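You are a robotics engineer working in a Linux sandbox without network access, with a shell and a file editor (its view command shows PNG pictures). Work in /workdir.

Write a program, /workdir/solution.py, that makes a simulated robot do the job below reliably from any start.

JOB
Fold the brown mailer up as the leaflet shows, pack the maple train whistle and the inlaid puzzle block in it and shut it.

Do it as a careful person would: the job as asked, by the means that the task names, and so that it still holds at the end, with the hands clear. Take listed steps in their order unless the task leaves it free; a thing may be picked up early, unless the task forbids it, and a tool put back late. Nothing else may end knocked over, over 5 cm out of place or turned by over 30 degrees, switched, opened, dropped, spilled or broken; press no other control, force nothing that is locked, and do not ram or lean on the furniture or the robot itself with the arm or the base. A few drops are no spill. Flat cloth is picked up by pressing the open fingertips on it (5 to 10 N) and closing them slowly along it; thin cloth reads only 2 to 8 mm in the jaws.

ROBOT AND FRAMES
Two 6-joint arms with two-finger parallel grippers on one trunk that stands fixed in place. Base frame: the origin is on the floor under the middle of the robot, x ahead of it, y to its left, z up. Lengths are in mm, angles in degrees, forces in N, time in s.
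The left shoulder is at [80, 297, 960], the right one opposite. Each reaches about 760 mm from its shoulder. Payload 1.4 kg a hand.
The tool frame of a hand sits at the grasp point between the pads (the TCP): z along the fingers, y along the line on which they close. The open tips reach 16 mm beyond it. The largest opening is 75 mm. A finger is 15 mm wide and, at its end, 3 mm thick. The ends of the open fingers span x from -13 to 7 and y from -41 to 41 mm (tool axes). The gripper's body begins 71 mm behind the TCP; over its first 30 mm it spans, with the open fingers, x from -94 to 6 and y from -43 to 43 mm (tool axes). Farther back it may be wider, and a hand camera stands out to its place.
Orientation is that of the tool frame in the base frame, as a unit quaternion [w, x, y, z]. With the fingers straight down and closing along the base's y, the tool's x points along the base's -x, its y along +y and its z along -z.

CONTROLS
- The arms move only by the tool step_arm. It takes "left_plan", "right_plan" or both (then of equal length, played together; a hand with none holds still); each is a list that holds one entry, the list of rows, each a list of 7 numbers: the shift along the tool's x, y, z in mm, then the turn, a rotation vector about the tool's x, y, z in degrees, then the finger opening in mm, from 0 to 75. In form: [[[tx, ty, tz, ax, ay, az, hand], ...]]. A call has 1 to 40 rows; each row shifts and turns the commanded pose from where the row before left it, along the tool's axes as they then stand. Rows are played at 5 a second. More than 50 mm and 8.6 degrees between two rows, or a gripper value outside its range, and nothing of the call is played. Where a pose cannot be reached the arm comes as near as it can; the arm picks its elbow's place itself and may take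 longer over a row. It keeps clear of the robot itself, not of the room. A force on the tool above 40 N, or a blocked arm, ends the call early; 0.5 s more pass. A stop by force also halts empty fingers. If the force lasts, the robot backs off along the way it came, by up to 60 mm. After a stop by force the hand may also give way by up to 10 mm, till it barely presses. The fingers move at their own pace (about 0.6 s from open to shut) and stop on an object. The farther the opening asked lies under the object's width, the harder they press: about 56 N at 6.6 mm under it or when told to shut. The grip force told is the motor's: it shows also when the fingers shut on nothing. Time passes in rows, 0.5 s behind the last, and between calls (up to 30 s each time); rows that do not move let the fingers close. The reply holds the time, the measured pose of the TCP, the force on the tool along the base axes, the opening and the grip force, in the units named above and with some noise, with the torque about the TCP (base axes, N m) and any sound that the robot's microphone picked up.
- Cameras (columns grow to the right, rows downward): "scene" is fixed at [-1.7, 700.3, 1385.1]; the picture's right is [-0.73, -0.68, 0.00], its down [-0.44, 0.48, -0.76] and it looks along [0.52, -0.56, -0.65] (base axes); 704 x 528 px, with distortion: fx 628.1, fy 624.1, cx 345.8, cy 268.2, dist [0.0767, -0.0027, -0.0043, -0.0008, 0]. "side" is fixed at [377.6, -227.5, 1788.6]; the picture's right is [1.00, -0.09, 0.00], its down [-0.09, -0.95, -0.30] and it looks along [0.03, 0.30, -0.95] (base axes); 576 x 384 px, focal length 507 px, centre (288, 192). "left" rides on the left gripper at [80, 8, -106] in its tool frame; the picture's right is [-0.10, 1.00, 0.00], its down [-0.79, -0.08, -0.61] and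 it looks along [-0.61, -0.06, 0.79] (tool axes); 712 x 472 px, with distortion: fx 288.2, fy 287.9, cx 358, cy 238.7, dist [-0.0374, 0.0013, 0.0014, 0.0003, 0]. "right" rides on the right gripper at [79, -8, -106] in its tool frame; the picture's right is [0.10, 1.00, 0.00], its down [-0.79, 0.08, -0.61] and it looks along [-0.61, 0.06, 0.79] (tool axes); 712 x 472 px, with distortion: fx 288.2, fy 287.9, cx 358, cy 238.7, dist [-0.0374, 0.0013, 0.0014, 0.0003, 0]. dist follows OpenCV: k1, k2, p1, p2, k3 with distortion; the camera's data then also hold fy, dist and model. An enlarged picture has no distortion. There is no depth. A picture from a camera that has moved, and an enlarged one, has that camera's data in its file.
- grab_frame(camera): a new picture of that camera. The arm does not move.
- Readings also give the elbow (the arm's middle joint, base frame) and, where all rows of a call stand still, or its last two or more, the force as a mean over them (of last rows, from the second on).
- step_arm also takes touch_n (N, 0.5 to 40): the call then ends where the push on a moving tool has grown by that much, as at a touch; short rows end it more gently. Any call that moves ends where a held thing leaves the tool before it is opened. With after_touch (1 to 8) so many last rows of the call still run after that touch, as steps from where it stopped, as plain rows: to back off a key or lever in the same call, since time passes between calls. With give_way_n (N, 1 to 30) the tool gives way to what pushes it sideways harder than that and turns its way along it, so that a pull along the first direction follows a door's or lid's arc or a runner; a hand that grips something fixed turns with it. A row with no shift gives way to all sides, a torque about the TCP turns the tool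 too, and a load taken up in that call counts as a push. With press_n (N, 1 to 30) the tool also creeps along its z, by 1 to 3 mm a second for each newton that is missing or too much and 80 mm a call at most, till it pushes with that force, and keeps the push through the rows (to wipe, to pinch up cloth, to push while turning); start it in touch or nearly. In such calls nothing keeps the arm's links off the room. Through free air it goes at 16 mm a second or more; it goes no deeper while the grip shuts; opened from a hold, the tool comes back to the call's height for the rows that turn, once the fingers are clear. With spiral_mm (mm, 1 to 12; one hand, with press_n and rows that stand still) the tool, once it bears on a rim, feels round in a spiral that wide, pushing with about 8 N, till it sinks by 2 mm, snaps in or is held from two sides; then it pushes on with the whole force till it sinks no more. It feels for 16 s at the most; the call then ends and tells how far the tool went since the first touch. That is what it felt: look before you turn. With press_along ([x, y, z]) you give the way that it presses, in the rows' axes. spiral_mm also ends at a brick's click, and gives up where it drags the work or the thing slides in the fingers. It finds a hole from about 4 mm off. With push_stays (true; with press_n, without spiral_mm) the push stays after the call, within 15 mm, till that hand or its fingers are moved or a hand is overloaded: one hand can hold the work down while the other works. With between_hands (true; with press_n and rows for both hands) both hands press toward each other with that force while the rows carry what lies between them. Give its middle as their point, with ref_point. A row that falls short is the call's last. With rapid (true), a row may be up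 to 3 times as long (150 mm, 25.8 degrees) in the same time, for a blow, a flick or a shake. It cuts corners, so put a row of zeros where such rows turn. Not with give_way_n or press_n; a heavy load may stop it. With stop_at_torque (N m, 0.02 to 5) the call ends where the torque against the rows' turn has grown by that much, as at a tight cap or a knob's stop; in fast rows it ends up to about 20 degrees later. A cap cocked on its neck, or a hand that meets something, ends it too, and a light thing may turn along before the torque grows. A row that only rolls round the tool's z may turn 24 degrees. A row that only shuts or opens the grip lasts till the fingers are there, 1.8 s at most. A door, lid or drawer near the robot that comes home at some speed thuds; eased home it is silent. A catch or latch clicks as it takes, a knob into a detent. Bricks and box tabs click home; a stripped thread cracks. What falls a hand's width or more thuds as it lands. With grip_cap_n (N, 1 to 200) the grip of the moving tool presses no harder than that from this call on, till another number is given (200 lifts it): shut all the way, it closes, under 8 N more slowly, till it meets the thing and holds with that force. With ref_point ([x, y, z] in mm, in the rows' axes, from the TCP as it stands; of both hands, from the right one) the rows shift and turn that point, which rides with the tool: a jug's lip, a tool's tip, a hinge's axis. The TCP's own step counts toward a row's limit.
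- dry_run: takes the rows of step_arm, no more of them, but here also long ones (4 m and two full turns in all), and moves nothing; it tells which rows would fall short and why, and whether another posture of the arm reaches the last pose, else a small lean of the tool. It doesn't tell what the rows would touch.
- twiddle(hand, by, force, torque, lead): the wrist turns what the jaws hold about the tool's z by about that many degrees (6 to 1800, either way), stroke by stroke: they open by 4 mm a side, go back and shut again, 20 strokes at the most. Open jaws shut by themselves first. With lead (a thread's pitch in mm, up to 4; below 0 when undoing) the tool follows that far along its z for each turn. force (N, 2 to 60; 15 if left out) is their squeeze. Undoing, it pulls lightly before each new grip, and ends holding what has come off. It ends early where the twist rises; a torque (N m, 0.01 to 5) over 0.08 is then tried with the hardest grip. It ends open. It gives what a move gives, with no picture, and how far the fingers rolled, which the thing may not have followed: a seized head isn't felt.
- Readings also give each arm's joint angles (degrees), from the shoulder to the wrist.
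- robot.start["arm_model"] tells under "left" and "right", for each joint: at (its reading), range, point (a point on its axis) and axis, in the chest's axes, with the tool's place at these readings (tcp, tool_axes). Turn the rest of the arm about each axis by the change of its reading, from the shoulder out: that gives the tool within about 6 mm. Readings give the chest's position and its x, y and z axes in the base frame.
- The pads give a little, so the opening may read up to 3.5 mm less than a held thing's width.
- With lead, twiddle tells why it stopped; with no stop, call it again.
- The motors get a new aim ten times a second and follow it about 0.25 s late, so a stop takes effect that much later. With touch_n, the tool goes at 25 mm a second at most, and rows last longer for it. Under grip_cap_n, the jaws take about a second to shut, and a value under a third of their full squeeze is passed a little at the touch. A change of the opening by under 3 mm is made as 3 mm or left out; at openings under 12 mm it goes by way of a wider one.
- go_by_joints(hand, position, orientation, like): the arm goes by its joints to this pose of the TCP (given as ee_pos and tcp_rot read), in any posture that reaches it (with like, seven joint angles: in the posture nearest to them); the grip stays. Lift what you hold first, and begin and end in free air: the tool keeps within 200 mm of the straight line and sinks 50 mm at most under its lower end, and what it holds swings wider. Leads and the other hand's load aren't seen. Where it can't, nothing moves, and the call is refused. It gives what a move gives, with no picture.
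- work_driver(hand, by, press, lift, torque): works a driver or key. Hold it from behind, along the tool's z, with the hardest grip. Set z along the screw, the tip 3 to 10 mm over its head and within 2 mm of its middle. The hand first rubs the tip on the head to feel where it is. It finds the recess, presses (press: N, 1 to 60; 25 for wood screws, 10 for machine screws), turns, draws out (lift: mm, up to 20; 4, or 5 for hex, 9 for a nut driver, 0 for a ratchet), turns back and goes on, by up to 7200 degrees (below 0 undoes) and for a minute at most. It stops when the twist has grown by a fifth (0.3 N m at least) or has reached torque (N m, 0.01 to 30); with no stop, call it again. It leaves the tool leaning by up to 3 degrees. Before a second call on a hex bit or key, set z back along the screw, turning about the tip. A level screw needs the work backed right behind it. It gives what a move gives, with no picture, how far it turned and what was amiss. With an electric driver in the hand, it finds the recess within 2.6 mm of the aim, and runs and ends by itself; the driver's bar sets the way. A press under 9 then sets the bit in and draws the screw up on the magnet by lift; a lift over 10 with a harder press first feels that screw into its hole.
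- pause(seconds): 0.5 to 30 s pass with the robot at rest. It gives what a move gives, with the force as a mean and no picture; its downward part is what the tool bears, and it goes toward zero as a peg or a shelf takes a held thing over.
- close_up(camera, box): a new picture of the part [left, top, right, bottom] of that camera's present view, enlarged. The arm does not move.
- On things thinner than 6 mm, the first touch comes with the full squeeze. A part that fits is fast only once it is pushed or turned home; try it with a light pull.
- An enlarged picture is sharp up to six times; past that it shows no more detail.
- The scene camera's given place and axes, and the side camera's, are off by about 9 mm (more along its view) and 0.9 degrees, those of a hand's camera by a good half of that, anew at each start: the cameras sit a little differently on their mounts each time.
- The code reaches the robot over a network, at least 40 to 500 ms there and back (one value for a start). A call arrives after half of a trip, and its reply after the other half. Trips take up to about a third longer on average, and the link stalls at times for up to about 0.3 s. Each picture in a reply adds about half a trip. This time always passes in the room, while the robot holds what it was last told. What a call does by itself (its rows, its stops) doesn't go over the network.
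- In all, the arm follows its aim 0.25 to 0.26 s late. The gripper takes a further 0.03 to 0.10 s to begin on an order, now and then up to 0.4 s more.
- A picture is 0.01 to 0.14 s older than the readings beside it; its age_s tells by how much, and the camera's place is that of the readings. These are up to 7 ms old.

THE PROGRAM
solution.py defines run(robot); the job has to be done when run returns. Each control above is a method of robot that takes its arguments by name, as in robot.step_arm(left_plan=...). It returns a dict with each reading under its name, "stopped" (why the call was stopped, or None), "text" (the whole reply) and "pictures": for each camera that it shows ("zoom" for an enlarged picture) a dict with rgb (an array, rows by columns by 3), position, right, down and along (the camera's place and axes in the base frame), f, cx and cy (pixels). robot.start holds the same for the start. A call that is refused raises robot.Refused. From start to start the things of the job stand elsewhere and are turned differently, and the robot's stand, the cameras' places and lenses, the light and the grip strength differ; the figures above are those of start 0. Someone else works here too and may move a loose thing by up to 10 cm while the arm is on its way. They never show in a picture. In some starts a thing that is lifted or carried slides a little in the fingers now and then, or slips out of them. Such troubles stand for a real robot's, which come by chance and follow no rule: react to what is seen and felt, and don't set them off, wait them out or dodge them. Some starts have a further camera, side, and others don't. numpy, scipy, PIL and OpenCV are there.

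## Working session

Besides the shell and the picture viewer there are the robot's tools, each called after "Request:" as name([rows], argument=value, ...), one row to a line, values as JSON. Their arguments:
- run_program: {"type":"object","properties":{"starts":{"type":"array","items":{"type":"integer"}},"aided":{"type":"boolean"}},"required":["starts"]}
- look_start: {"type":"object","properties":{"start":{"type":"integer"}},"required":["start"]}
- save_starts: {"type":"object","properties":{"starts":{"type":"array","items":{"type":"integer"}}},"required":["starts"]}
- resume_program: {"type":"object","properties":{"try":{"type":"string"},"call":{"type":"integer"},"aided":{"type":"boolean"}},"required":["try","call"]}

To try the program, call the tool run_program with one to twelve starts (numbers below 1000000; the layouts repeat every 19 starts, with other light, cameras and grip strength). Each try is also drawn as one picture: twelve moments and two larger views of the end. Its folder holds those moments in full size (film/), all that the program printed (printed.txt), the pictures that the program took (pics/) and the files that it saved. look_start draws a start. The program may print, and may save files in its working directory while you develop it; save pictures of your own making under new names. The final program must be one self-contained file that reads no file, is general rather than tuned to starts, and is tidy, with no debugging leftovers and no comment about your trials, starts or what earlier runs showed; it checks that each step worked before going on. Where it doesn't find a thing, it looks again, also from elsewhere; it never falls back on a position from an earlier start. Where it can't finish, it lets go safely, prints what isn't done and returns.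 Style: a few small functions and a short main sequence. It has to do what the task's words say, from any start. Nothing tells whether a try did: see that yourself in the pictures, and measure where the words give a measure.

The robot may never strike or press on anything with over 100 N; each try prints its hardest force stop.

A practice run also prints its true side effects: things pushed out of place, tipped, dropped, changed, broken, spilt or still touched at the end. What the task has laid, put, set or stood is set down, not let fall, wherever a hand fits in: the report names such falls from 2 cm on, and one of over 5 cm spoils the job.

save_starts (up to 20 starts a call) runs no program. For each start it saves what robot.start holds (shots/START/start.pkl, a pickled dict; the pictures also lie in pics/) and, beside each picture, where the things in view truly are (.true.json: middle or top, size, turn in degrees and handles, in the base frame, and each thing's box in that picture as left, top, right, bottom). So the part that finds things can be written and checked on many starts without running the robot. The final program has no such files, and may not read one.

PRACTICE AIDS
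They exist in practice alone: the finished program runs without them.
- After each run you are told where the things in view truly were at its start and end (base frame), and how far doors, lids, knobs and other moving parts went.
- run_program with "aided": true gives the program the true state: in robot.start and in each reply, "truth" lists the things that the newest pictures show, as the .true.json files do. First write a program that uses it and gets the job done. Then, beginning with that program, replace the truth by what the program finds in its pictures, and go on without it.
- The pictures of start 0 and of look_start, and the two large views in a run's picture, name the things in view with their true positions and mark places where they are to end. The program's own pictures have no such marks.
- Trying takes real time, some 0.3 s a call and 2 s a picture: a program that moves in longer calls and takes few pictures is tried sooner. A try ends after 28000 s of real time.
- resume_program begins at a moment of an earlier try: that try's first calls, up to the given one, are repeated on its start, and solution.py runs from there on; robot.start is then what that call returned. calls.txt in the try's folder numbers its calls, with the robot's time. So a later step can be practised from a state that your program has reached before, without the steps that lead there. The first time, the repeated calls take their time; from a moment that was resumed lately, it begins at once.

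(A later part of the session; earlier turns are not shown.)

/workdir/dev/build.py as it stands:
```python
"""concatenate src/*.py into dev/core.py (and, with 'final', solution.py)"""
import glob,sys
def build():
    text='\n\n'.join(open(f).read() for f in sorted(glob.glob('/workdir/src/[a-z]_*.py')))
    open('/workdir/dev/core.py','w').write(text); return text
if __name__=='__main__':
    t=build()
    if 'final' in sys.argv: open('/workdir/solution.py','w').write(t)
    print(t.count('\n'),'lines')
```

```bash
cd /workdir/dev; python3 build.py; cat ../solution.py; cp -r ../src ../src_ctx13; python3 -c "import pyflakes" ; python3 -c "import pycodestyle"; python3 --version; ls ../runs | tail -13
```

```text
1989 lines
import sys; sys.path.insert(0,'/workdir/dev')
from plan import *
def run(robot):
    guarded(Dev(robot),steps)
Python 3.13.15
068_start1915
069_start1912
070_start1901
070_start1902
070_start1903
070_start1906
070_start1907
070_start1908
070_start1910
070_start1913
070_start1916
070_start1917
070_start1918Traceback (most recent call last):
  File "<string>", line 1, in <module>
    import pyflakes
ModuleNotFoundError: No module named 'pyflakes'
Traceback (most recent call last):
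  File "<string>", line 1, in <module>
    import pycodestyle
ModuleNotFoundError: No module named 'pycodestyle'
```

Request:
run_program(starts=[1919,1924,1931], aided=true)

```text
start 1919: the program ran to its end; ended at 1801 s after 524 calls; force stops 0; side effects: none; picture: runs/071_start1919/film.png
truly, at the start (base frame, mm): brown mailer middle [315.0, 253.0, 741.0], turned -114.0 degrees; maple train whistle middle [444.0, -148.0, 752.0], turned -48.0 degrees; brown mailer inside top [318.0, 251.0, 743.0], turned -114.0 degrees; inlaid puzzle block middle [511.0, -93.0, 752.0], turned -55.0 degrees; brown mailer right outer wall middle [262.0, 136.0, 741.0], turned to -0.0 degrees (shut 90.0, open 0.0); brown mailer right wall top middle [248.0, 107.0, 741.0], turned to 0.0 degrees (shut 90.0, open 0.0); brown mailer right front ear middle [185.0, 179.0, 741.0], turned to -0.0 degrees (shut 90.0, open 0.0); brown mailer right back ear middle [344.0, 107.0, 741.0], turned to 0.0 degrees (shut 90.0, open 0.0); brown mailer right inner wall middle [235.0, 77.0, 741.0], turned to 0.0 degrees (shut 90.0, open 0.0); brown mailer front wall middle [234.0, 290.0, 741.0], turned to 0.0 degrees (shut 90.0, open 0.0); brown mailer back wall middle [395.0, 216.0, 741.0], turned to -0.0 degrees (shut 90.0, open 0.0); brown mailer right lid wing middle [431.0, 81.0, 741.0], turned to 0.0 degrees (shut 90.0, open 0.0); brown mailer lid middle [474.0, 180.0, 741.0], turned to -0.0 degrees (shut 90.0, open 0.0); brown mailer left outer wall middle [368.0, 370.0, 741.0], turned to -0.0 degrees (shut 90.0, open 0.0); brown mailer left front ear middle [285.0, 399.0, 741.0], turned to -0.0 degrees (shut 90.0, open 0.0); brown mailer left back ear middle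 [444.0, 327.0, 741.0], turned to 0.0 degrees (shut 90.0, open 0.0)
truly, at the end (base frame, mm): brown mailer middle [395.0, 45.0, 741.0], turned -112.0 degrees; maple train whistle middle [444.0, -148.0, 752.0], turned -48.0 degrees; brown mailer inside top [399.0, 44.0, 743.0], turned -112.0 degrees; inlaid puzzle block middle [512.0, -93.0, 752.0], turned -55.0 degrees; brown mailer left front ear middle [400.0, 146.0, 770.0], turned to 89.5 degrees (shut 90.0, open 0.0); brown mailer left wall top middle [431.0, 134.0, 801.0], turned to 78.1 degrees (shut 90.0, open 0.0); brown mailer right lid wing middle [410.0, -78.0, 859.0], turned to -1.3 degrees (shut 90.0, open 0.0)
truly, parts that move: brown mailer right outer wall turns from 90 (shut) to 0 (open) degrees: -0 at the start, -0.2 to 90.4 on the way, 89.6 at the end; brown mailer right wall top turns from 90 (shut) to 0 (open) degrees: 0 at the start, 0 to 80.8 on the way, 79.8 at the end; brown mailer right front ear turns from 90 (shut) to 0 (open) degrees: -0 at the start, -3.2 to 156.7 on the way, 89.5 at the end; brown mailer right back ear turns from 90 (shut) to 0 (open) degrees: 0 at the start, -25.4 to 152.6 on the way, 89.5 at the end; brown mailer right inner wall turns from 90 (shut) to 0 (open) degrees: 0 at the start, 0 to 106.7 on the way, 99.4 at the end; brown mailer front wall turns from 90 (shut) to 0 (open) degrees: 0 at the start, -1.1 to 136.9 on the way, 89.4 at the end; brown mailer back wall turns from 90 (shut) to 0 (open) degrees: -0 at the start, -0.1 to 146.7 on the way, 89.9 at the end; brown mailer right lid wing turns from 90 (shut) to 0 (open) degrees: 0 at the start, -1.4 to 0.3 on the way, -1.3 at the end
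UNFINISHED the mailer does not move to where it can be worked on LO=90 LT=78 LI=101 Lf=90 Lb=90 RO=90 RT=80 RI=99 Rf=90 Rb=90 | [395.  45. -22.] z741 t0

start 1924: the program ran to its end; ended at 1214 s after 307 calls; force stops 0; side effects: none; picture: runs/071_start1924/film.png
truly, at the start (base frame, mm): brown mailer middle [389.0, 175.0, 741.0], turned -127.0 degrees; maple train whistle middle [487.0, -255.0, 752.0], turned -12.0 degrees; brown mailer inside top [392.0, 173.0, 743.0], turned -127.0 degrees; inlaid puzzle block middle [510.0, -171.0, 752.0], turned -19.0 degrees; brown mailer right outer wall middle [312.0, 73.0, 741.0], turned to -0.0 degrees (shut 90.0, open 0.0); brown mailer right front ear middle [246.0, 131.0, 741.0], turned to -0.0 degrees (shut 90.0, open 0.0); brown mailer right wall top middle [292.0, 47.0, 741.0], turned to 0.0 degrees (shut 90.0, open 0.0); brown mailer front wall middle [319.0, 228.0, 741.0], turned to 0.0 degrees (shut 90.0, open 0.0); brown mailer right inner wall middle [272.0, 21.0, 741.0], turned to 0.0 degrees (shut 90.0, open 0.0); brown mailer right back ear middle [385.0, 26.0, 741.0], turned to 0.0 degrees (shut 90.0, open 0.0); brown mailer back wall middle [460.0, 122.0, 741.0], turned to -0.0 degrees (shut 90.0, open 0.0); brown mailer right lid wing middle [464.0, -18.0, 741.0], turned to 0.0 degrees (shut 90.0, open 0.0); brown mailer left front ear middle [392.0, 324.0, 741.0], turned to -0.0 degrees (shut 90.0, open 0.0); brown mailer left outer wall middle [466.0, 277.0, 741.0], turned to -0.0 degrees (shut 90.0, open 0.0); brown mailer lid middle [529.0, 69.0, 741.0], turned to -0.0 degrees (shut 90.0, open 0.0); brown mailer left back ear middle [532.0, 219.0, 741.0], turned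 to 0.0 degrees (shut 90.0, open 0.0)
truly, at the end (base frame, mm): brown mailer middle [412.0, 208.0, 741.0], turned -88.0 degrees; maple train whistle middle [487.0, -255.0, 752.0], turned -12.0 degrees; brown mailer inside top [416.0, 208.0, 743.0], turned -88.0 degrees; inlaid puzzle block middle [510.0, -171.0, 752.0], turned -19.0 degrees; brown mailer left front ear middle [345.0, 327.0, 769.0], turned to -2.0 degrees (shut 90.0, open 0.0); brown mailer left lid wing middle [474.0, 319.0, 859.0], turned to 0.1 degrees (shut 90.0, open 0.0); brown mailer left inner wall middle [406.0, 401.0, 742.0], turned to -0.0 degrees (shut 90.0, open 0.0); brown mailer left wall top middle [407.0, 369.0, 742.0], turned to -0.1 degrees (shut 90.0, open 0.0); brown mailer left outer wall middle [408.0, 336.0, 742.0], turned to 0.6 degrees (shut 90.0, open 0.0); brown mailer tuck flap middle [482.0, 210.0, 941.0], turned to -0.7 degrees (shut 90.0, open 0.0); brown mailer front wall middle [349.0, 206.0, 770.0], turned to 82.3 degrees (shut 90.0, open 0.0); brown mailer left back ear middle [470.0, 331.0, 770.0], turned to -2.5 degrees (shut 90.0, open 0.0); brown mailer lid middle [477.0, 210.0, 858.0], turned to -0.6 degrees (shut 90.0, open 0.0); brown mailer back wall middle [473.0, 210.0, 771.0], turned to 87.4 degrees (shut 90.0, open 0.0); brown mailer right lid wing middle [459.0, 117.0, 860.0], turned to 75.8 degrees (shut 90.0, open 0.0); brown mailer right front ear middle [378.0, 113.0, 773.0], turned to 92.2 degrees (shut 90.0, open 0.0)
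truly, parts that move: brown mailer right outer wall turns from 90 (shut) to 0 (open) degrees: -0 at the start, -1.8 to 1 on the way, -0 at the end; brown mailer right front ear turns from 90 (shut) to 0 (open) degrees: -0 at the start, -4.5 to 155.1 on the way, 92.2 at the end; brown mailer right wall top turns from 90 (shut) to 0 (open) degrees: 0 at the start, 0 to 1.2 on the way, 1.1 at the end; brown mailer front wall turns from 90 (shut) to 0 (open) degrees: 0 at the start, -1.9 to 137.8 on the way, 82.3 at the end; brown mailer right inner wall turns from 90 (shut) to 0 (open) degrees: 0 at the start, 0 to 0.5 on the way, 0.4 at the end; brown mailer right back ear turns from 90 (shut) to 0 (open) degrees: 0 at the start, -27 to 1.9 on the way, 1.8 at the end; brown mailer back wall turns from 90 (shut) to 0 (open) degrees: -0 at the start, -0.4 to 147.2 on the way, 87.4 at the end; brown mailer right lid wing turns from 90 (shut) to 0 (open) degrees: 0 at the start, 0 to 133.4 on the way, 75.8 at the end
UNFINISHED the right back ear does not stay in Rf=92 RW=76 | [412. 208.   2.] z741 t0

start 1931: the program ran to its end; ended at 2379 s after 724 calls; force stops 1, the hardest at 40 N; side effects: none; picture: runs/071_start1931/film.png
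truly, at the start (base frame, mm): brown mailer middle [367.0, 205.0, 741.0], turned -111.0 degrees; maple train whistle middle [352.0, -146.0, 752.0], turned -132.0 degrees; brown mailer inside top [371.0, 203.0, 743.0], turned -111.0 degrees; inlaid puzzle block middle [413.0, -207.0, 752.0], turned -139.0 degrees; brown mailer front wall middle [285.0, 236.0, 741.0], turned to 0.0 degrees (shut 90.0, open 0.0); brown mailer back wall middle [450.0, 173.0, 741.0], turned to -0.0 degrees (shut 90.0, open 0.0); brown mailer left outer wall middle [413.0, 324.0, 741.0], turned to -0.0 degrees (shut 90.0, open 0.0); brown mailer left front ear middle [329.0, 349.0, 741.0], turned to -0.0 degrees (shut 90.0, open 0.0); brown mailer right outer wall middle [322.0, 85.0, 741.0], turned to -0.0 degrees (shut 90.0, open 0.0); brown mailer left back ear middle [492.0, 287.0, 741.0], turned to 0.0 degrees (shut 90.0, open 0.0); brown mailer left wall top middle [425.0, 355.0, 741.0], turned to 0.0 degrees (shut 90.0, open 0.0); brown mailer right front ear middle [243.0, 123.0, 741.0], turned to -0.0 degrees (shut 90.0, open 0.0); brown mailer right back ear middle [406.0, 60.0, 741.0], turned to 0.0 degrees (shut 90.0, open 0.0); brown mailer right wall top middle [310.0, 54.0, 741.0], turned to 0.0 degrees (shut 90.0, open 0.0); brown mailer left inner wall middle [436.0, 385.0, 741.0], turned to 0.0 degrees (shut 90.0, open 0.0); brown mailer lid middle [531.0, 142.0, 741.0], turned to -0.0 degrees (shut 90.0, open 0.0)
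truly, at the end (base frame, mm): brown mailer middle [381.0, 88.0, 741.0], turned -87.0 degrees; maple train whistle middle [415.0, 84.0, 751.0], turned -88.0 degrees; brown mailer inside top [385.0, 88.0, 743.0], turned -87.0 degrees; inlaid puzzle block middle [365.0, 60.0, 751.0], turned -87.0 degrees; brown mailer left wall top middle [376.0, 183.0, 801.0], turned to 88.2 degrees (shut 90.0, open 0.0); brown mailer left front ear middle [343.0, 181.0, 770.0], turned to 89.5 degrees (shut 90.0, open 0.0); brown mailer left outer wall middle [376.0, 186.0, 771.0], turned to 89.5 degrees (shut 90.0, open 0.0); brown mailer left inner wall middle [377.0, 179.0, 772.0], turned to 91.1 degrees (shut 90.0, open 0.0); brown mailer left lid wing middle [377.0, 169.0, 777.0], turned to 103.2 degrees (shut 90.0, open 0.0); order tray middle [385.0, -178.0, 746.0], turned -135.0 degrees; brown mailer front wall middle [322.0, 85.0, 771.0], turned to 89.1 degrees (shut 90.0, open 0.0); brown mailer tuck flap middle [325.0, 85.0, 770.0], turned to 88.6 degrees (shut 90.0, open 0.0); brown mailer lid middle [381.0, 88.0, 798.0], turned to 91.0 degrees (shut 90.0, open 0.0)
truly, parts that move: brown mailer front wall turns from 90 (shut) to 0 (open) degrees: 0 at the start, -0.8 to 142.1 on the way, 89.1 at the end; brown mailer back wall turns from 90 (shut) to 0 (open) degrees: -0 at the start, -0.3 to 146.9 on the way, 91.3 at the end; brown mailer left outer wall turns from 90 (shut) to 0 (open) degrees: -0 at the start, -0 to 90.5 on the way, 89.5 at the end; brown mailer left front ear turns from 90 (shut) to 0 (open) degrees: -0 at the start, -37.2 to 149.5 on the way, 89.5 at the end; brown mailer right outer wall turns from 90 (shut) to 0 (open) degrees: -0 at the start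, -0.2 to 90.5 on the way, 89.5 at the end; brown mailer left back ear turns from 90 (shut) to 0 (open) degrees: 0 at the start, -31 to 155.8 on the way, 89.5 at the end; brown mailer left wall top turns from 90 (shut) to 0 (open) degrees: 0 at the start, -0.1 to 90.2 on the way, 88.2 at the end; brown mailer right front ear turns from 90 (shut) to 0 (open) degrees: -0 at the start, -12.2 to 152.1 on the way, 89.5 at the end
DONE lid=91 tuck=89 LW=103 RW=103 | [381.  88.   3.] z741 t0
```

```bash
cd /workdir/runs/071_start1919; sed -n '/MARK side right/,$p' log.txt | cut -c1-230 | head -60
```

```text
MARK side right 444 t=1545 LO=90 LT=78 LI=101 Lf=90 Lb=90 RO=90 RT=80 RI=99 Rf=90 Rb=90 | [372. 225.  20.] z741 t0 07:55
--- drag [380.  65. -30.]
[447] glance 93/170 [-0.6 -0.2 -0.4] 
pinch right [11. 16.  9.  9. 14.  8. 19.  8. 24.  8. 29.  8. 16.  9.  6.] 0.8
[454] shut r[ 57.  -66.5 110. ] F[-4 -1  1] w2/56 LO=90 LT=78 LI=101 Lf=90 Lb=90 RO=90 RT=80 RI=99 Rf=90 Rb=90 | [371. 225.  20.] z742 t0
[455] dragged r[ 53.4 -71.  110. ] F[ 0  2 -2] w2/56 LO=90 LT=78 LI=101 Lf=90 Lb=90 RO=90 RT=80 RI=99 Rf=90 Rb=90 | [376.  69. -29.] z744 t1
[457] away r[  52.8 -134.4  144.6] F[ 0  2 -1] w32/0 LO=90 LT=78 LI=101 Lf=90 Lb=90 RO=90 RT=80 RI=99 Rf=90 Rb=90 | [376.  68. -29.] z741 t0
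[465] t=1614 seen 0.64  | [381.  51. -18.] 
--- drag [380.  65. -30.]
[467] glance 123/130 [ 0.6 -0.4  0.7] 
pinch right [21. 11.  9.  9. 18.  9. 15.  9. 13.  9. 10.  9.  8.  9.  6.] 0.8
[474] shut r[ 60.6 -65.6 109.4] F[-1 -1  1] w2/56 LO=90 LT=78 LI=101 Lf=90 Lb=90 RO=90 RT=80 RI=99 Rf=90 Rb=90 | [386.  50. -18.] z741 t0
[475] dragged r[ 62.  -65.  110.6] F[ 1  2 -2] w2/56 LO=90 LT=78 LI=101 Lf=90 Lb=90 RO=90 RT=80 RI=99 Rf=90 Rb=90 | [388.  65. -29.] z742 t0
[477] away r[  60.1 -126.9  147. ] F[ 1  2 -1] w32/0 LO=90 LT=78 LI=101 Lf=90 Lb=90 RO=90 RT=80 RI=99 Rf=90 Rb=90 | [388.  64. -30.] z741 t0
[485] t=1677 seen 0.66  | [388.  52. -22.] 
--- drag [380.  65. -30.]
[487] glance 114/120 [-0.  -0.3  0.1] 
pinch right [18. 12.  9.  9. 16.  9. 14.  9. 11.  9.  9.  9.  8.  9.  6.] 0.8
[494] shut r[ 62.9 -66.4 110.3] F[ 0 -1  1] w2/56 LO=90 LT=78 LI=101 Lf=90 Lb=90 RO=90 RT=80 RI=99 Rf=90 Rb=90 | [397.  50. -22.] z742 t0
[495] dragged r[ 64.6 -65.4 111.7] F[ 2  1 -2] w2/56 LO=90 LT=78 LI=101 Lf=90 Lb=90 RO=90 RT=80 RI=99 Rf=90 Rb=90 | [392.  62. -30.] z742 t0
[497] away r[  63.  -126.9  149.5] F[ 2  3 -1] w32/0 LO=90 LT=78 LI=101 Lf=90 Lb=90 RO=90 RT=80 RI=99 Rf=90 Rb=90 | [392.  61. -30.] z741 t0
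[505] t=1740 seen 0.66  | [391.  50. -23.] 
--- drag [380.  65. -30.]
[507] glance 111/118 [ 0.2 -0.1  0.2] 
pinch right [17. 13.  9.  9. 16.  9. 14.  9. 11.  9.  9.  9.  8.  9.  6.] 0.8
[513] shut r[ 59.3 -67.  109.6] F[-1 -1  1] w2/56 LO=90 LT=78 LI=101 Lf=90 Lb=90 RO=90 RT=80 RI=99 Rf=90 Rb=90 | [397.  46. -22.] z741 t0
[514] dragged r[ 62.2 -66.5 110.5] F[ 1  2 -2] w2/56 LO=90 LT=78 LI=101 Lf=90 Lb=90 RO=90 RT=80 RI=99 Rf=90 Rb=90 | [390.  60. -30.] z742 t0
[516] away r[  61.1 -129.3  147.5] F[ 0  3 -2] w32/0 LO=90 LT=78 LI=101 Lf=90 Lb=90 RO=90 RT=80 RI=99 Rf=90 Rb=90 | [390.  60. -30.] z741 t0
[524] t=1801 seen 0.66  | [388.  51. -22.] 
UNFINISHED the mailer does not move to where it can be worked on LO=90 LT=78 LI=101 Lf=90 Lb=90 RO=90 RT=80 RI=99 Rf=90 Rb=90 | [395.  45. -22.] z741 t0
```

```bash
cd /workdir/runs/071_start1924; sed -n '/MARK raise_walls/,$p' log.txt | cut -c1-230 | head -80
```

```text
MARK raise_walls 207 t=757 F=82 B=82 Lb=-3 Rb=-13 | [432. 166. -17.] z741 t0 07:45
--- drag [400. 195.   0.]
[209] glance 135/148 [2.5 0.5 0.2] 
pinch right [31. 19.  9.  9. 29.  9. 27.  9. 25.  9. 23.  9. 21.  9. 19.] 0.5
[213] shut r[ 73.7 -66.9 106.7] F[-1 -2  2] w2/55 F=82 B=80 lid=3 Lb=-3 Rb=-13 | [434. 166. -16.] z742 t0
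[214] dragged r[ 75.  -67.1 106.9] F[-3 -3  2] w2/55 F=82 B=82 Lb=-3 Rb=-13 | [406. 192.   0.] z742 t0
[216] away r[  77.2 -146.6  123.8] F[ 2  1 -1] w32/0 F=82 B=82 Lb=-3 Rb=-13 | [406. 192.   0.] z741 t0
[224] t=820 seen 0.82 F=83 B=79 Rb=-14 | [404. 195.   0.] 
--- fold_ear right front
--- take_hold left
[226] glance 163/209 [-0.5 -0.3 -0.1] 
pinch left [ 9. 15.  8.] 0.5
[230] shut l[-61.4  55.4  32.7] F[-2  0  1] w2/55 F=86 B=81 Lb=-3 Rb=-13 | [406. 192.   0.] z742 t0
[235] t=854 seen 0.85 F=89 B=79 Lb=-5 Rb=-13 | [405. 195.   0.] 
ear [23. 18. 23. 24. 24. 16. 15. 16.  8.  7. 43.] 5.504936776569847
[237] glance 96/121 [-0.1 -1.  -0.6] 
[241] swept r[-42.7 -63.1  34.2] F[-1 -2  1] w0/42 F=87 B=81 Lb=-3 Rf=155 Rb=-13 | [409. 194.   1.] z741 t0
[247] t=918 seen 0.80 F=87 B=78 Lb=-5 Rf=93 Rb=-14 | [407. 196.   1.] 
--- fold_ear right back
ear [ 4.  4.  3. 12. 17. 19.  9. 10.  6. 17. 22.] 7.311270133284511
[249] glance 153/186 [-3.7 -3.7 -1. ] !! off [3.1 4.1 0.2] 
[252] swept r[ 76.3 -74.3  51.9] F[ 0 -6  3] w0/40 Lb=-3 Rf=92 Rb=-9 RW=57 | [414. 209.   6.] z741 t0
[258] t=981 seen 0.76 F=87 B=83 lid=4 Lf=-4 Lb=-4 Rf=93 Rb=-10 RW=32 | [405. 197.  -0.] 
--- fold_ear right back
ear [23.  7.  8.  4.  2. 15.  8.  5. 10. 15. 39.] 9.933652593922956
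[261] glance 206/290 [ 1.2 -2.   0.4] 
[266] swept r[ 79.5 -93.   50.7] F[ 0 -9  6] w0/40 Lb=-3 Rf=92 RW=128 | [408. 203.   3.] z741 t0
[273] t=1052 seen 0.76 F=87 B=84 lid=4 Lf=-4 Lb=-4 Rf=93 RW=66 | [400. 199.  -0.] 
--- fold_ear right back
ear [16. 11.  9.  9. 22. 15.  4.  1.  4. 13. 29.] 11.212205855285175
[276] glance 207/275 [-0.7 -2.   0.4] 
[280] swept r[  98.2 -109.    68.7] F[  0 -20   9] w0/41 F=85 B=113 lid=4 Lb=-3 Rf=92 RW=110 | [436. 255.  15.] z741 t0
[287] t=1124 seen 0.77 F=86 B=84 lid=5 Lb=-4 Rf=93 RW=66 | [409. 211.   0.] 
--- fold_ear right back
ear [ 5. 10. 15.  8. 11.  9.  6.  2.  5. 13. 29.] 11.82405831225138
[290] glance 183/305 [-1.8 -3.4 -0.6] 
!! hands gap 296 (7, 7)
[297] swept r[ 80.7 -93.3  57.5] F[ 0 -9  5] w0/36 F=86 B=77 Rf=92 RW=133 | [416. 213.   4.] z741 t0
[304] t=1200 seen 0.76 F=86 B=84 lid=4 Lf=-4 Lb=-4 Rf=93 RW=76 | [410. 211.   1.] 
UNFINISHED the right back ear does not stay in Rf=92 RW=76 | [412. 208.   2.] z741 t0
[306] away l[-67.1  67.9 109.4] F[ 0  0 -1] w32/0 F=82 B=87 Rf=92 RW=76 | [412. 208.   2.] z741 t0
```

```bash
cd /workdir/runs/071_start1931; grep -n '>>\|!!' log.txt | cut -c1-260 | head -20; sed -n '/MARK side right/,/MARK fold_sides/p' log.txt | cut -c1-200 | head -60
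```

```text
36:   >> 78 stopped in row 5 (left hand): the force on the tool passed its limit at 40 N (the readings are from after the stop); the commanded pose is now the measured one
74:!! reach 180 (-3, 10, 'left', [-16.0, 68.0, 63.0, 90.0, 73.0, 104.0])
76:!! reach 182 (-3, 0, 'left', [-16.0, 68.0, 63.0, 90.0, 73.0, 104.0])
77:!! reach 184 (-3, 0, 'left', [-21.0, 68.0, 59.0, 90.0, 61.0, 21.0])
105:[255] glance 144/156 [ 0.8 -1.5  0.6] !! off [ 0.4  4.7 -0.2] 
107:[266] t=961 seen 0.69 F=88 B=75 Lb=-6 Rf=91 Rb=89 | [402. 201.   1.] !! off [ 1.7  4.  -0.6] 
145:   >> 350 heard: click, click
169:   >> 401 heard: click, click
180:[431] t=1485 seen 0.65  | [375.  77. -29.] !! off [ 5.1  1.  -0.5] 
183:[433] glance 91/202 [ 2.4  0.4 -0.2] !! off [ 4.3  1.4 -0.4] 
192:[454] t=1544 seen 0.66  | [375.  77. -29.] !! off [ 5.3  1.  -0.4] 
194:[456] glance 179/263 [0.2 0.8 0. ] !! off [ 5.   0.6 -0.4] 
203:[476] t=1609 seen 0.66  | [375.  78. -29.] !! off [ 5.4  1.1 -0.4] 
212:[487] glance 91/136 [2.2 1.3 0.7] !! off [ 4.2  1.3 -0.5] 
215:[504] t=1691 seen 0.67  | [375.  78. -29.] !! off [ 5.6  1.3 -0.2] 
223:[521] glance 54/97 [ 2.1  1.5 -0.8] !! off [ 4.5  1.4 -0.3] 
225:!! reach 529 (-1, 1, 'right', [51.0, 68.0, 29.0, 84.0, 87.0, -11.0])
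227:[539] t=1782 seen 0.69  | [375.  78. -29.] !! off [ 5.8  1.7 -0.1] 
230:[541] glance 86/105 [-0.  -0.2  0.7] !! off [ 5.9  1.9 -0.2] 
235:[556] t=1840 seen 0.67  | [382.  85.   1.] !! off [ 6.4  2.3 -0.2] 
MARK side right 412 t=1419 LO=90 LT=77 LI=102 Lf=90 Lb=90 RO=90 RT=80 RI=99 Rf=90 Rb=90 | [368. 180.  20.] z741 t0 07:54
--- drag [380.  80. -30.]
[415] glance 88/151 [ 0.6 -0.1 -0.6] 
pinch right [ 8. 12.  9.  9. 10.  9. 15.  9. 20.  8. 27.  8. 17.  8.  7.] 0.8
[420] shut r[ 54.5 -66.3 103.7] F[-2  0  1] w2/56 LO=90 LT=77 LI=102 Lf=90 Lb=90 RO=90 RT=80 RI=99 Rf=90 Rb=90 | [364. 180.  20.] z741 t0
[421] dragged r[ 53.5 -72.4 104.3] F[ 1  1 -3] w2/56 LO=90 LT=77 LI=102 Lf=90 Lb=90 RO=90 RT=80 RI=99 Rf=90 Rb=90 | [374.  74. -29.] z742 t0
[423] away r[  52.9 -154.2  127.2] F[ 1  1 -1] w32/0 LO=90 LT=77 LI=102 Lf=90 Lb=90 RO=90 RT=80 RI=99 Rf=90 Rb=90 | [374.  74. -29.] z741 t0
[431] t=1485 seen 0.65  | [375.  77. -29.] !! off [ 5.1  1.  -0.5] 
MARK turned 431 t=1485 LO=90 LT=77 LI=102 Lf=90 Lb=90 RO=90 RT=80 RI=99 Rf=90 Rb=90 | [374.  74. -29.] z741 t0 07:55
--- press_rim left
[433] glance 91/202 [ 2.4  0.4 -0.2] !! off [ 4.3  1.4 -0.4] 
[439] rim l[ 1.  90.5 64. ] F[-1  0  4] w50/0 LO=90 LT=77 LI=102 Lf=90 Lb=90 RO=90 RT=80 RI=99 Rf=90 Rb=90 | [374.  74. -29.] z741 t0
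[440] rim l[ 0.4 90.9 62.9] F[-1  0  7] w50/0 LO=90 LT=77 LI=102 Lf=90 Lb=90 RO=90 RT=80 RI=99 Rf=90 Rb=90 | [374.  74. -29.] z741 t0
[441] rim l[ 0.3 90.7 61.9] F[ 1  0 12] w50/0 LO=90 LT=78 LI=101 Lf=90 Lb=90 RO=90 RT=80 RI=99 Rf=90 Rb=90 | [374.  74. -29.] z741 t0
[442] rim l[-0.6 89.6 59.9] F[-1  0 16] w50/0 RO=90 RT=80 RI=99 Rf=90 Rb=90 | [374.  74. -29.] z741 t0
[443] rim l[-0.8 90.1 58.4] F[-1  0 21] w50/0 RO=90 RT=80 RI=99 Rf=90 Rb=90 | [374.  74. -29.] z741 t0
[444] rim l[-0.1 90.2 59.9] F[-1  0 14] w50/0 RO=90 RT=80 RI=99 Rf=90 Rb=90 | [374.  74. -29.] z741 t0
[445] rim l[ 0.7 90.5 62.4] F[-2 -1  4] w50/0 RO=90 RT=80 RI=99 Rf=90 Rb=90 | [374.  74. -29.] z741 t0
[446] rim l[-0.6 89.2 82.7] F[ 0  0 -1] w50/0 RO=90 RT=80 RI=99 Rf=90 Rb=90 | [374.  74. -29.] z741 t0
[454] t=1544 seen 0.66  | [375.  77. -29.] !! off [ 5.3  1.  -0.4] 
--- press_rim right
[456] glance 179/263 [0.2 0.8 0. ] !! off [ 5.   0.6 -0.4] 
[461] rim r[ -0.2 -97.4  67.5] F[ 0 -1  4] w50/0 RO=90 RT=80 RI=99 Rf=90 Rb=90 | [374.  74. -29.] z741 t0
[462] rim r[ -0.5 -97.4  67. ] F[ 0 -2  9] w50/0 RO=90 RT=80 RI=99 Rf=90 Rb=90 | [374.  74. -29.] z741 t0
[463] rim r[ -0.8 -97.5  66.4] F[ 0 -1 13] w50/0 RO=90 RT=81 RI=98 Rf=90 Rb=90 | [374.  74. -29.] z741 t0
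[464] rim r[ -1.8 -96.7  64.7] F[ 1 -1 17] w50/0  | [374.  74. -29.] z741 t0
[465] rim r[ -2.8 -97.5  63.7] F[ 2  0 23] w50/0  | [374.  74. -29.] z741 t0
[466] rim r[ -2.2 -97.4  64.6] F[ 1  1 15] w50/0  | [374.  74. -29.] z741 t0
[467] rim r[ -1.2 -97.2  66.2] F[0 0 4] w50/0  | [374.  74. -29.] z741 t0
[468] rim r[  0.2 -97.4  84.8] F[ 0  0 -1] w50/0  | [374.  74. -29.] z741 t0
[476] t=1609 seen 0.66  | [375.  78. -29.] !! off [ 5.4  1.1 -0.4] 
MARK fold_sides 476 t=1609  | [374.  74. -29.] z741 t0 07:56
```

```bash
cd /workdir/runs/071_start1924; awk '$1>=248 && $1<=253' trace.txt | cut -c1-260; ls pics | sed -n '1,400p' | tr '\n' ' ' | cut -c1-1500; ls film; cd ../071_start1931; sed -n 28,44p log.txt | cut -c1-220;  awk '$1>=76 && $1<=80' trace.txt | cut -c1-260
```

```text
248 ['approach', 'travel'] r goal [ 22.6  74.   39.2  60.   49.8 101. ] cmd [ 0.2 -0.  -0.2 -0.1 -0.3  0.3] got [-0.  -1.   1.4 -1.5  0.1  0.2] real [ 0.  -0.   0.2 -0.   0.1  0.1] F [-4. -2.  0.] T [-0.01, -0.04, 0.01] w0
250 ['fold_ear', 'approach'] r goal [ 22.8  76.2  34.5  62.2  49.8 101.5] cmd [ 0.2 -0.  -0.2  0.1 -0.3  0.3] got [-0.  -0.7  1.5 -0.8 -0.   0.2] real [ 0.1 -0.1  0.2 -0.1  0.1  0.1] F [-8. -2.  1.] T [0.03, -0.05, 0.0] w0
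251 ['insist', 'fold_ear'] r goal [ 47.1  47.2  94.5  -3.5  96.4 106.3] cmd [-0.  -0.1 -0.5 -0.9  0.8  0.5] got [-2.  -1.3 -0.2 -2.1  3.6  0.5] real [ 0.1 -0.1  0.  -0.   0.   0.1] F [ 0. -6.  3.] T [0.08, 0.02, 0.11] w0
253 ['insist', 'fold_ear'] r goal [ 39.3  28.9 123.1 -21.8  84.4  89.9] cmd [-0.2 -1.2  0.2  0.1 -0.3 -0.3] got [-0.   0.2 -0.2 -1.  -0.2  0.3] real [ 0.  -0.   0.   0.1  0.2 -0. ] F [ 2.  1. -1.] T [0.01, -0.05, -0.03] w0
000_left.json 000_left.png 000_right.json 000_right.png 000_scene.json 000_scene.png 000_side.json 000_side.png 009_left.json 009_left.png 014_right.json 014_right.png 017_right.json 017_right.png 020_right.json 020_right.png 023_right.json 023_right.png 026_right.json 026_right.png 031_left.json 031_left.png 033_left.json 033_left.png 037_left.json 037_left.png 040_left.json 040_left.png 043_left.json 043_left.png 046_left.json 046_left.png 049_scene.json 049_scene.png 051_right.json 051_right.png 056_left.json 056_left.png 069_left.json 069_left.png 073_right.json 073_right.png 076_scene.json 076_scene.png 078_left.json 078_left.png 094_left.json 094_left.png 098_right.json 098_right.png 100_scene.json 100_scene.png 102_left.json 102_left.png 120_left.json 120_left.png 123_right.json 123_right.png 126_scene.json 126_scene.png 128_left.json 128_left.png 139_left.json 139_left.png 143_right.json 143_right.png 145_scene.json 145_scene.png 147_left.json 147_left.png 164_left.json 164_left.png 168_right.json 168_right.png 170_scene.json 170_scene.png 173_right.json 173_right.png 185_left.json 185_left.png 189_right.json 189_right.png 191_scene.json 191_scene.png 193_left.json 193_left.png 203_left.json 203_left.png 206_right.json 206_right.png 208_scene.json 208_scene.png 210_left.json 210_left.png 222_left.json 222_left.png 225_right.json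 225_right.png 227_scene.json 227_scene.png 229_left.json 229_left.png 244_left.json 244_left.png 247_right.json 247_right.png 250_scene.json 
00_0s.png
01_54s.png
02_104s.png
03_168s.png
04_258s.png
05_410s.png
06_550s.png
07_715s.png
08_820s.png
09_973s.png
10_1109s.png
11_1214s.png
pinch left [ 3.  2. 14. 16. 16. 16. 16. 16. 16.] 1.8
[59] shut l[ 85.9 118.9  15.9] F[ 3  4 -1] w2/56 Lb=34 | [369. 206. -21.] z742 t0
[60] dragged l[ 86.6 118.7  17.9] F[ 2  0 -2] w2/56 Lb=33 | [365. 204.  21.] z743 t1
[62] away l[ 70.3 153.8  40.7] F[-1  0 -1] w32/0 Lb=25 | [365. 204.  21.] z742 t0
[70] t=227 seen 0.93 Lb=24 | [363. 207.  21.] 
--- raise_wall back
[72] glance 293/309 [ 0.9 -0.  -0.7] 
pinch left [-4. -5.  3. 19. 19. 15. 12.  8.  5.] 24.6
   >> 78 stopped in row 5 (left hand): the force on the tool passed its limit at 40 N (the readings are from after the stop); the commanded pose is now the measured one
[80] shut l[ 72.1 100.9  36. ] F[ 0 -1  2] w2/47 Lb=63 | [367. 185.  24.] z742 t0
[81] fold 84 l[ 33.1 105.9  23.7] F[0 0 8] w2/47 B=82 LO=6 Lf=6 Lb=29 | [397. 179.  35.] z752 t6
[85] away l[ 29.5 133.7  63.5] F[ 0  0 -1] w32/0 B=41 Lb=32 | [397. 175.  36.] z741 t0
resync left [-0.  -0.2  0.4 -0.1 -0.1  0. ]
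[94] t=312 seen 0.82 B=40 Lb=29 | [395. 180.  36.] 
--- raise_wall back
[96] glance 16/15 [ 0.1  0.3 -0.2] 
pinch left [16. 12. 17. 17. 17. 17. 17. 17. 17.] 0.1
76 ['settle', 'settle'] l goal [-21.8  74.5  49.7  85.8  69.5 -15.3] cmd [ 0.3  1.7 -0.5  1.2  0.1 -0.2] got [-0.  -0.9  0.8 -3.6  0.   1. ] real [ 0.   0.1 -0.2  0.1  0.1  0. ] F [-15.  -6.   8.] T [0.6, -1.22, 0.06] w32
77 ['settle', 'settle'] l goal [-21.8  74.5  49.7  85.8  69.5 -15.3] cmd [ 0.3  2.4 -1.2  1.2  0.1 -1. ] got [-0.  -0.7  0.6 -3.6  0.1  1.1] real [ 0.   0.  -0.1  0.  -0.1  0. ] F [-21.  -7.  13.] T [0.87, -1.75, 0.1] w31
78 ['fold_by_ear', 'pinch'] l goal [-18.4  70.6  60.8  77.5  67.6 -12.2] cmd [ 0.3  1.4 -0.8  2.8 -0.  -0.5] got [-2.   2.1 -5.5  5.1  1.4 -1.7] real [-0.1 -0.   0.1 -0.  -0.  -0.1] F [-1. -0. -0.] T [0.04, -0.06, -0.03] w32
79 ['move', 'move'] l goal [-18.4  70.6  60.8  77.5  67.6 -12.2] cmd [ 0.3  1.4 -0.8  2.8 -0.  -0.5] got [-0.5  0.8 -2.1  3.4  0.7 -0.6] real [-0.  -0.   0.1 -0.  -0.  -0.1] F [6. 5. 3.] T [0.14, -0.05, -0.03] w32
80 ['fold_by_ear', 'pinch'] l goal [-16.6  68.1  61.1  79.   66.7 -10.6] cmd [ 0.3  1.4 -0.8  3.2 -0.  -0.5] got [ 0.2  1.2 -1.   4.1 -2.  -0.6] real [ 0.1  0.1 -0.1  0.1  0.1  0. ] F [-0. -1.  2.] T [-0.15, -0.1, 0.06] w2
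```

```bash
cd /workdir/dev; cat t52.py; cat t51.py; cat t27.py; cat model.py | head -80
```

```text
from obs import *
def rig_at(run,n):
    o=raw(run,n); rig=blank_rig(o['place']); rig.belief.adopt(o['belief']); rig.belief.free=o['belief'].free
    m=pickle.loads(pickle.load(open(rundir(run)+'/marks.pkl','rb'))['get_bearings']); rig.tray,rig.far_end,rig.near_end=m['tray'],m['far_end'],m['near_end']
    for side,a in rig.arms.items():
        a.reading=o['reading'][side]; a.joints=a.goal=a.command=solve_joints(side,a.reading); a.width=o['width'][side]; a.opening=0 if a.width<12 else min(a.width,75)
    return rig
def why(rig,arm,found,stages):
    for w,s,p in zip(found.ways,stages,found.spares):
        pl=rig.belief.place if s.place is None else s.place
        r=Room(rig,arm,pl,s.angles,s.touching); w=w.within(pl); r.spare(w); k=min(r.last,key=r.last.get)
        print(round(p),k,round(r.last[k]),'ease',round(ease(arm,w)),arm.joints_for(w.tool).round())
if __name__=='__main__':
    rig=rig_at('064_start51',90); now=rig.belief['back']; folds=np.r_[now:146:14,153]
    st=ear_stages(rig,'back',LEFT,folds); f=plan(rig,rig.left,st,limit=25); why(rig,rig.left,f,st); print(rig.far_end,rig.near_end,rig.belief['place'],rig.left.joints)
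"""show recorded pictures with the truthful outline: run:n ..."""
from obs import *
ims=[]; k=float(os.environ.get('K',1)); R=os.environ.get('RUN','064')
for a in sys.argv[1:]:
    r,n=a.split(':'); r=f'{R}_start{r}'; n=min((m for m in numbers(r)),key=lambda m:abs(m-int(n))); o=load(r,n); b=o['belief']
    if not os.environ.get('B'):
        for h,v in o['angles'].items(): b[h]=v
    g=deepcopy(b); g.refine([o['pic']],b,8); f,s=g.support([o['pic']])
    ims.append(label(draw(o['pic'],None if os.environ.get('RAW') else g,k,.7,block=not os.environ.get('RAW')),f"{a} {n} {o['camera']} {f:.0f}/{s:.0f}"))
sheet(ims,min(len(ims),int(os.environ.get('C',3))),'m',float(os.environ.get('S',.8)))
"""dry run of the whole job on a layout"""
from plan import *
import json,core,time
def dry(s):
    rig=blank_rig(LAY[s]); T={}
    for f in glob.glob(f'/workdir/shots/{s}/pics/*.true.json'):
        for t in json.load(open(f))['things']: rig.truth[t['name']]=t
    rig.sync_items(); rig.truth={}; a,b=(it.pose for it in rig.items); rig.tray.pose=on_table((*(a+b)[:2,3]/2,to_twist(a)[5]+87))@pose(11*Z); core.get_bearings=lambda rig:None
    xs=apply(rig.belief.place,SAMPLE_POINT)[:,0]; rig.near_end,rig.far_end=xs.min(),xs.max()+5
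    os.makedirs(f'/tmp/dry/{s}',exist_ok=True); os.chdir(f'/tmp/dry/{s}'); open('log.txt','w'); t=time.time()
    try: (raise_walls if os.environ.get('W') else steps)(rig)
    except Unfinished as e: log('UNFINISHED',e)
    print(s,round(time.time()-t),'s',rig.n,'calls',flush=True)
for s in sys.argv[1:]: dry(int(s))
from geo import *
import cv2
from scipy.spatial import ConvexHull, cKDTree
from scipy.spatial.distance import cdist
def mir(p): return [(x,-y) for x,y in p][::-1]
def sym(p): return p+mir(p)
EAR=[(62,95),(116,95),(114,125.5),(100,150.3),(66,150.3),(62,147)]
PAN={'base':(None,None,None,sym([(59,98.2),(-59,98.2)])),
 'F':('base',(-59,0),(0,1),sym([(-59,95.7),(-118.3,95.7)])),
 'B':('base',(59,0),(0,-1),sym([(118.5,95.7),(59,95.7)])),
 'lid':('B',(118.3,0),(0,-1),sym([(233.7,88),(118.5,88)])),
 'tuck':('lid',(233.7,0),(0,-1),sym([(286.5,60),(284,71),(276,80),(264,82.7),(233.7,82.7)]))}
for s,k in ((1,'L'),(-1,'R')):
    m=(lambda p:p) if s>0 else mir
    PAN[k+'O']=('base',(0,98.2*s),(s,0),m([(60.6,98.2),(60.6,157.5),(-60.6,157.5),(-60.6,98.2)]))
    PAN[k+'T']=(k+'O',(0,157.3*s),(s,0),m([(56.6,157.3),(56.6,164),(-56.6,164),(-56.6,157.3)]))
    PAN[k+'I']=(k+'T',(0,164*s),(s,0),m([(56.3,164),(53.6,222),(-53.6,222),(-56.3,164)]))
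    PAN[k+'f']=('F',(0,95*s),(s,0),m([(-x,y) for x,y in EAR][::-1]))
    PAN[k+'b']=('B',(0,95*s),(s,0),m(EAR))
    PAN[k+'W']=('lid',(0,87.7*s),(s,0),m([(121.5,88),(227,88),(209.5,137.5),(170.5,137.5),(154,129.5),(141,121),(132,113),(126,105),(122.3,96)]))
def frames(ang,B=np.eye(4)):
    out={}
    for k,(par,p,ax,_) in PAN.items():
        if par is None: out[k]=B; continue
        R=rot([*ax,0],ang.get(k,0)); c=A([*p,1.5]); out[k]=out[par]@T(c-R@c,R)
    return out
def hull_points(V,step):
    H=ConvexHull(V); pts=[]
    for t in H.simplices:
        a,b,c=V[t]; n=max(1,int(np.ceil(max(np.linalg.norm(a-b),np.linalg.norm(a-c),np.linalg.norm(b-c))/step)))
        i,j=np.meshgrid(np.arange(n+1),np.arange(n+1)); ok=i+j<=n
        pts.append(a+np.outer(i[ok]/n,b-a)+np.outer(j[ok]/n,c-a))
    pts=np.vstack(pts); _,u=np.unique(np.round(pts/(step*.7)),axis=0,return_index=True)
    return np.vstack([pts[u],V])
def boxV(x,y,z): return A([(a,b,c) for a in x for b in y for c in z],float)
SEC=[(16,-4,2.3,0),(0,-18,4.5,0),(-13,-30,7,0),(-40,-58,18,1.5),(-52,-90,23,2.5),(-60,-94,26,3),(-71,-94,26,3)]
FINGER=[np.vstack([boxV((x,8),(yi,yo),(z,)) for z,x,yo,yi in SEC[i:i+2]]) for i in range(len(SEC)-1)]
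ring=lambda r,z:A([(-44+r*np.cos(a),r*np.sin(a),z) for a in np.arange(12)*np.pi/6])
BODY={'plate':boxV((-94,6),(-43,43),(-71,-92)),'motor':np.vstack([ring(30,-92),ring(30,-195)]),'plug':boxV((-94,-72),(-16,16),(-92,-111)),
      'stalk':boxV((-15,80),(-12,12),(-118,-129)),'cam':boxV((-12,12),(-12,12),(-12,12))@rot([0,1,0],-37.5).T+[87,0,-118]}
FP=np.vstack([hull_points(V,3 if i<3 else 5) for i,V in enumerate(FINGER)]); BP={k:hull_points(V*A([1,1.6 if k=='cam' else 1,1]),8) for k,V in BODY.items()}
def gripper_parts(g): return {'f+':FP+[0,g/2,0],'f-':(FP+[0,g/2,0])*[1,-1,1],**BP}
def spheres(hand,q):
    P,ax,M=links(hand,q); O,S,E,Pp,W,_=P; n=ax[1]; ya=ax[4]*SIDE[hand]
    fo=unit(Pp-E); a=rot(n,13.77)@fo; K=Pp-245*a
    out=[]
    for u,v,r in ((S,E,40),(E,K,42),(K,Pp,35),(Pp-20*n,Pp+20*n,36),(W+25*ya,W+50*ya,36),(Pp,W+50*ya,30)):
        for t in np.linspace(0,1,int(np.linalg.norm(u-v)/20)+2): out.append([*(u+(v-u)*t),r])
    return A(out)
def robot_cloud(hand,M,g,coarse=True):
    pts=np.vstack(list(gripper_parts(g).values()))
    if coarse: pts=pts[::5]
    q=ik(hand,M); S=spheres(hand,q) if q is not None else np.zeros((0,4))
    return tf(M,pts),S
def arm_gap(Ml,gl,Mr,gr):
    (pl,sl),(pr,sr)=robot_cloud('left',Ml,gl),robot_cloud('right',Mr,gr)
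    d=cKDTree(pl).query(pr)[0].min()
    for p,s in ((pl,sr),(pr,sl)):
        if len(s): d=min(d,(cdist(p,s[:,:3])-s[:,3]).min())
    if len(sl) and len(sr): d=min(d,(cdist(sl[:,:3],sr[:,:3])-sl[:,3:]-sr[:,3]).min())
    return d
def body_gap(hand,M):
    p,s=robot_cloud(hand,M,75); s=s[-14:]
    f=lambda p:np.where((p[:,0]<160)&(p[:,2]<868),np.maximum(p[:,0]-160,p[:,2]-868),np.hypot(np.maximum(p[:,0]-160,0),np.maximum(p[:,2]-868,0)))
    return min(f(p).min(),(f(s)-s[:,3]).min() if len(s) else 999)
def panel_dist(k,Fk,pts):
    """signed distance of points to panel k"""
    L=tf(inv(Fk),pts); V=A(PAN[k][3],float); E=np.roll(V,-1,0)-V; N=np.column_stack([E[:,1],-E[:,0]]); N/=np.linalg.norm(N,axis=1)[:,None]
    if ((V.mean(0)-V[0])@N[0])>0: N=-N
    d2=((L[:,None,:2]-V)*N).sum(2).max(1); dz=np.abs(L[:,2]-1.5)-1.5
    return np.where((d2<0)&(dz<0),np.maximum(d2,dz),np.hypot(np.maximum(d2,0),np.maximum(dz,0)))
def box_gaps(M,g,ang,B=np.eye(4),hand=None,lim=12):
    Fs=frames(ang,B); out={}
    for part,pts in gripper_parts(g).items():
        W=tf(M,pts)
        for k in PAN:
            d=panel_dist(k,Fs[k],W); i=d.argmin()
            if d[i]<lim and d[i]<out.get(k,(99,))[0]: out[k]=(round(float(d[i]),1),part,pts[i].round().astype(int).tolist())
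        z=tf(inv(B),W)[:,2].min()
        if z<lim and z<out.get('table',(99,))[0]: out['table']=(round(float(z),1),part)
```

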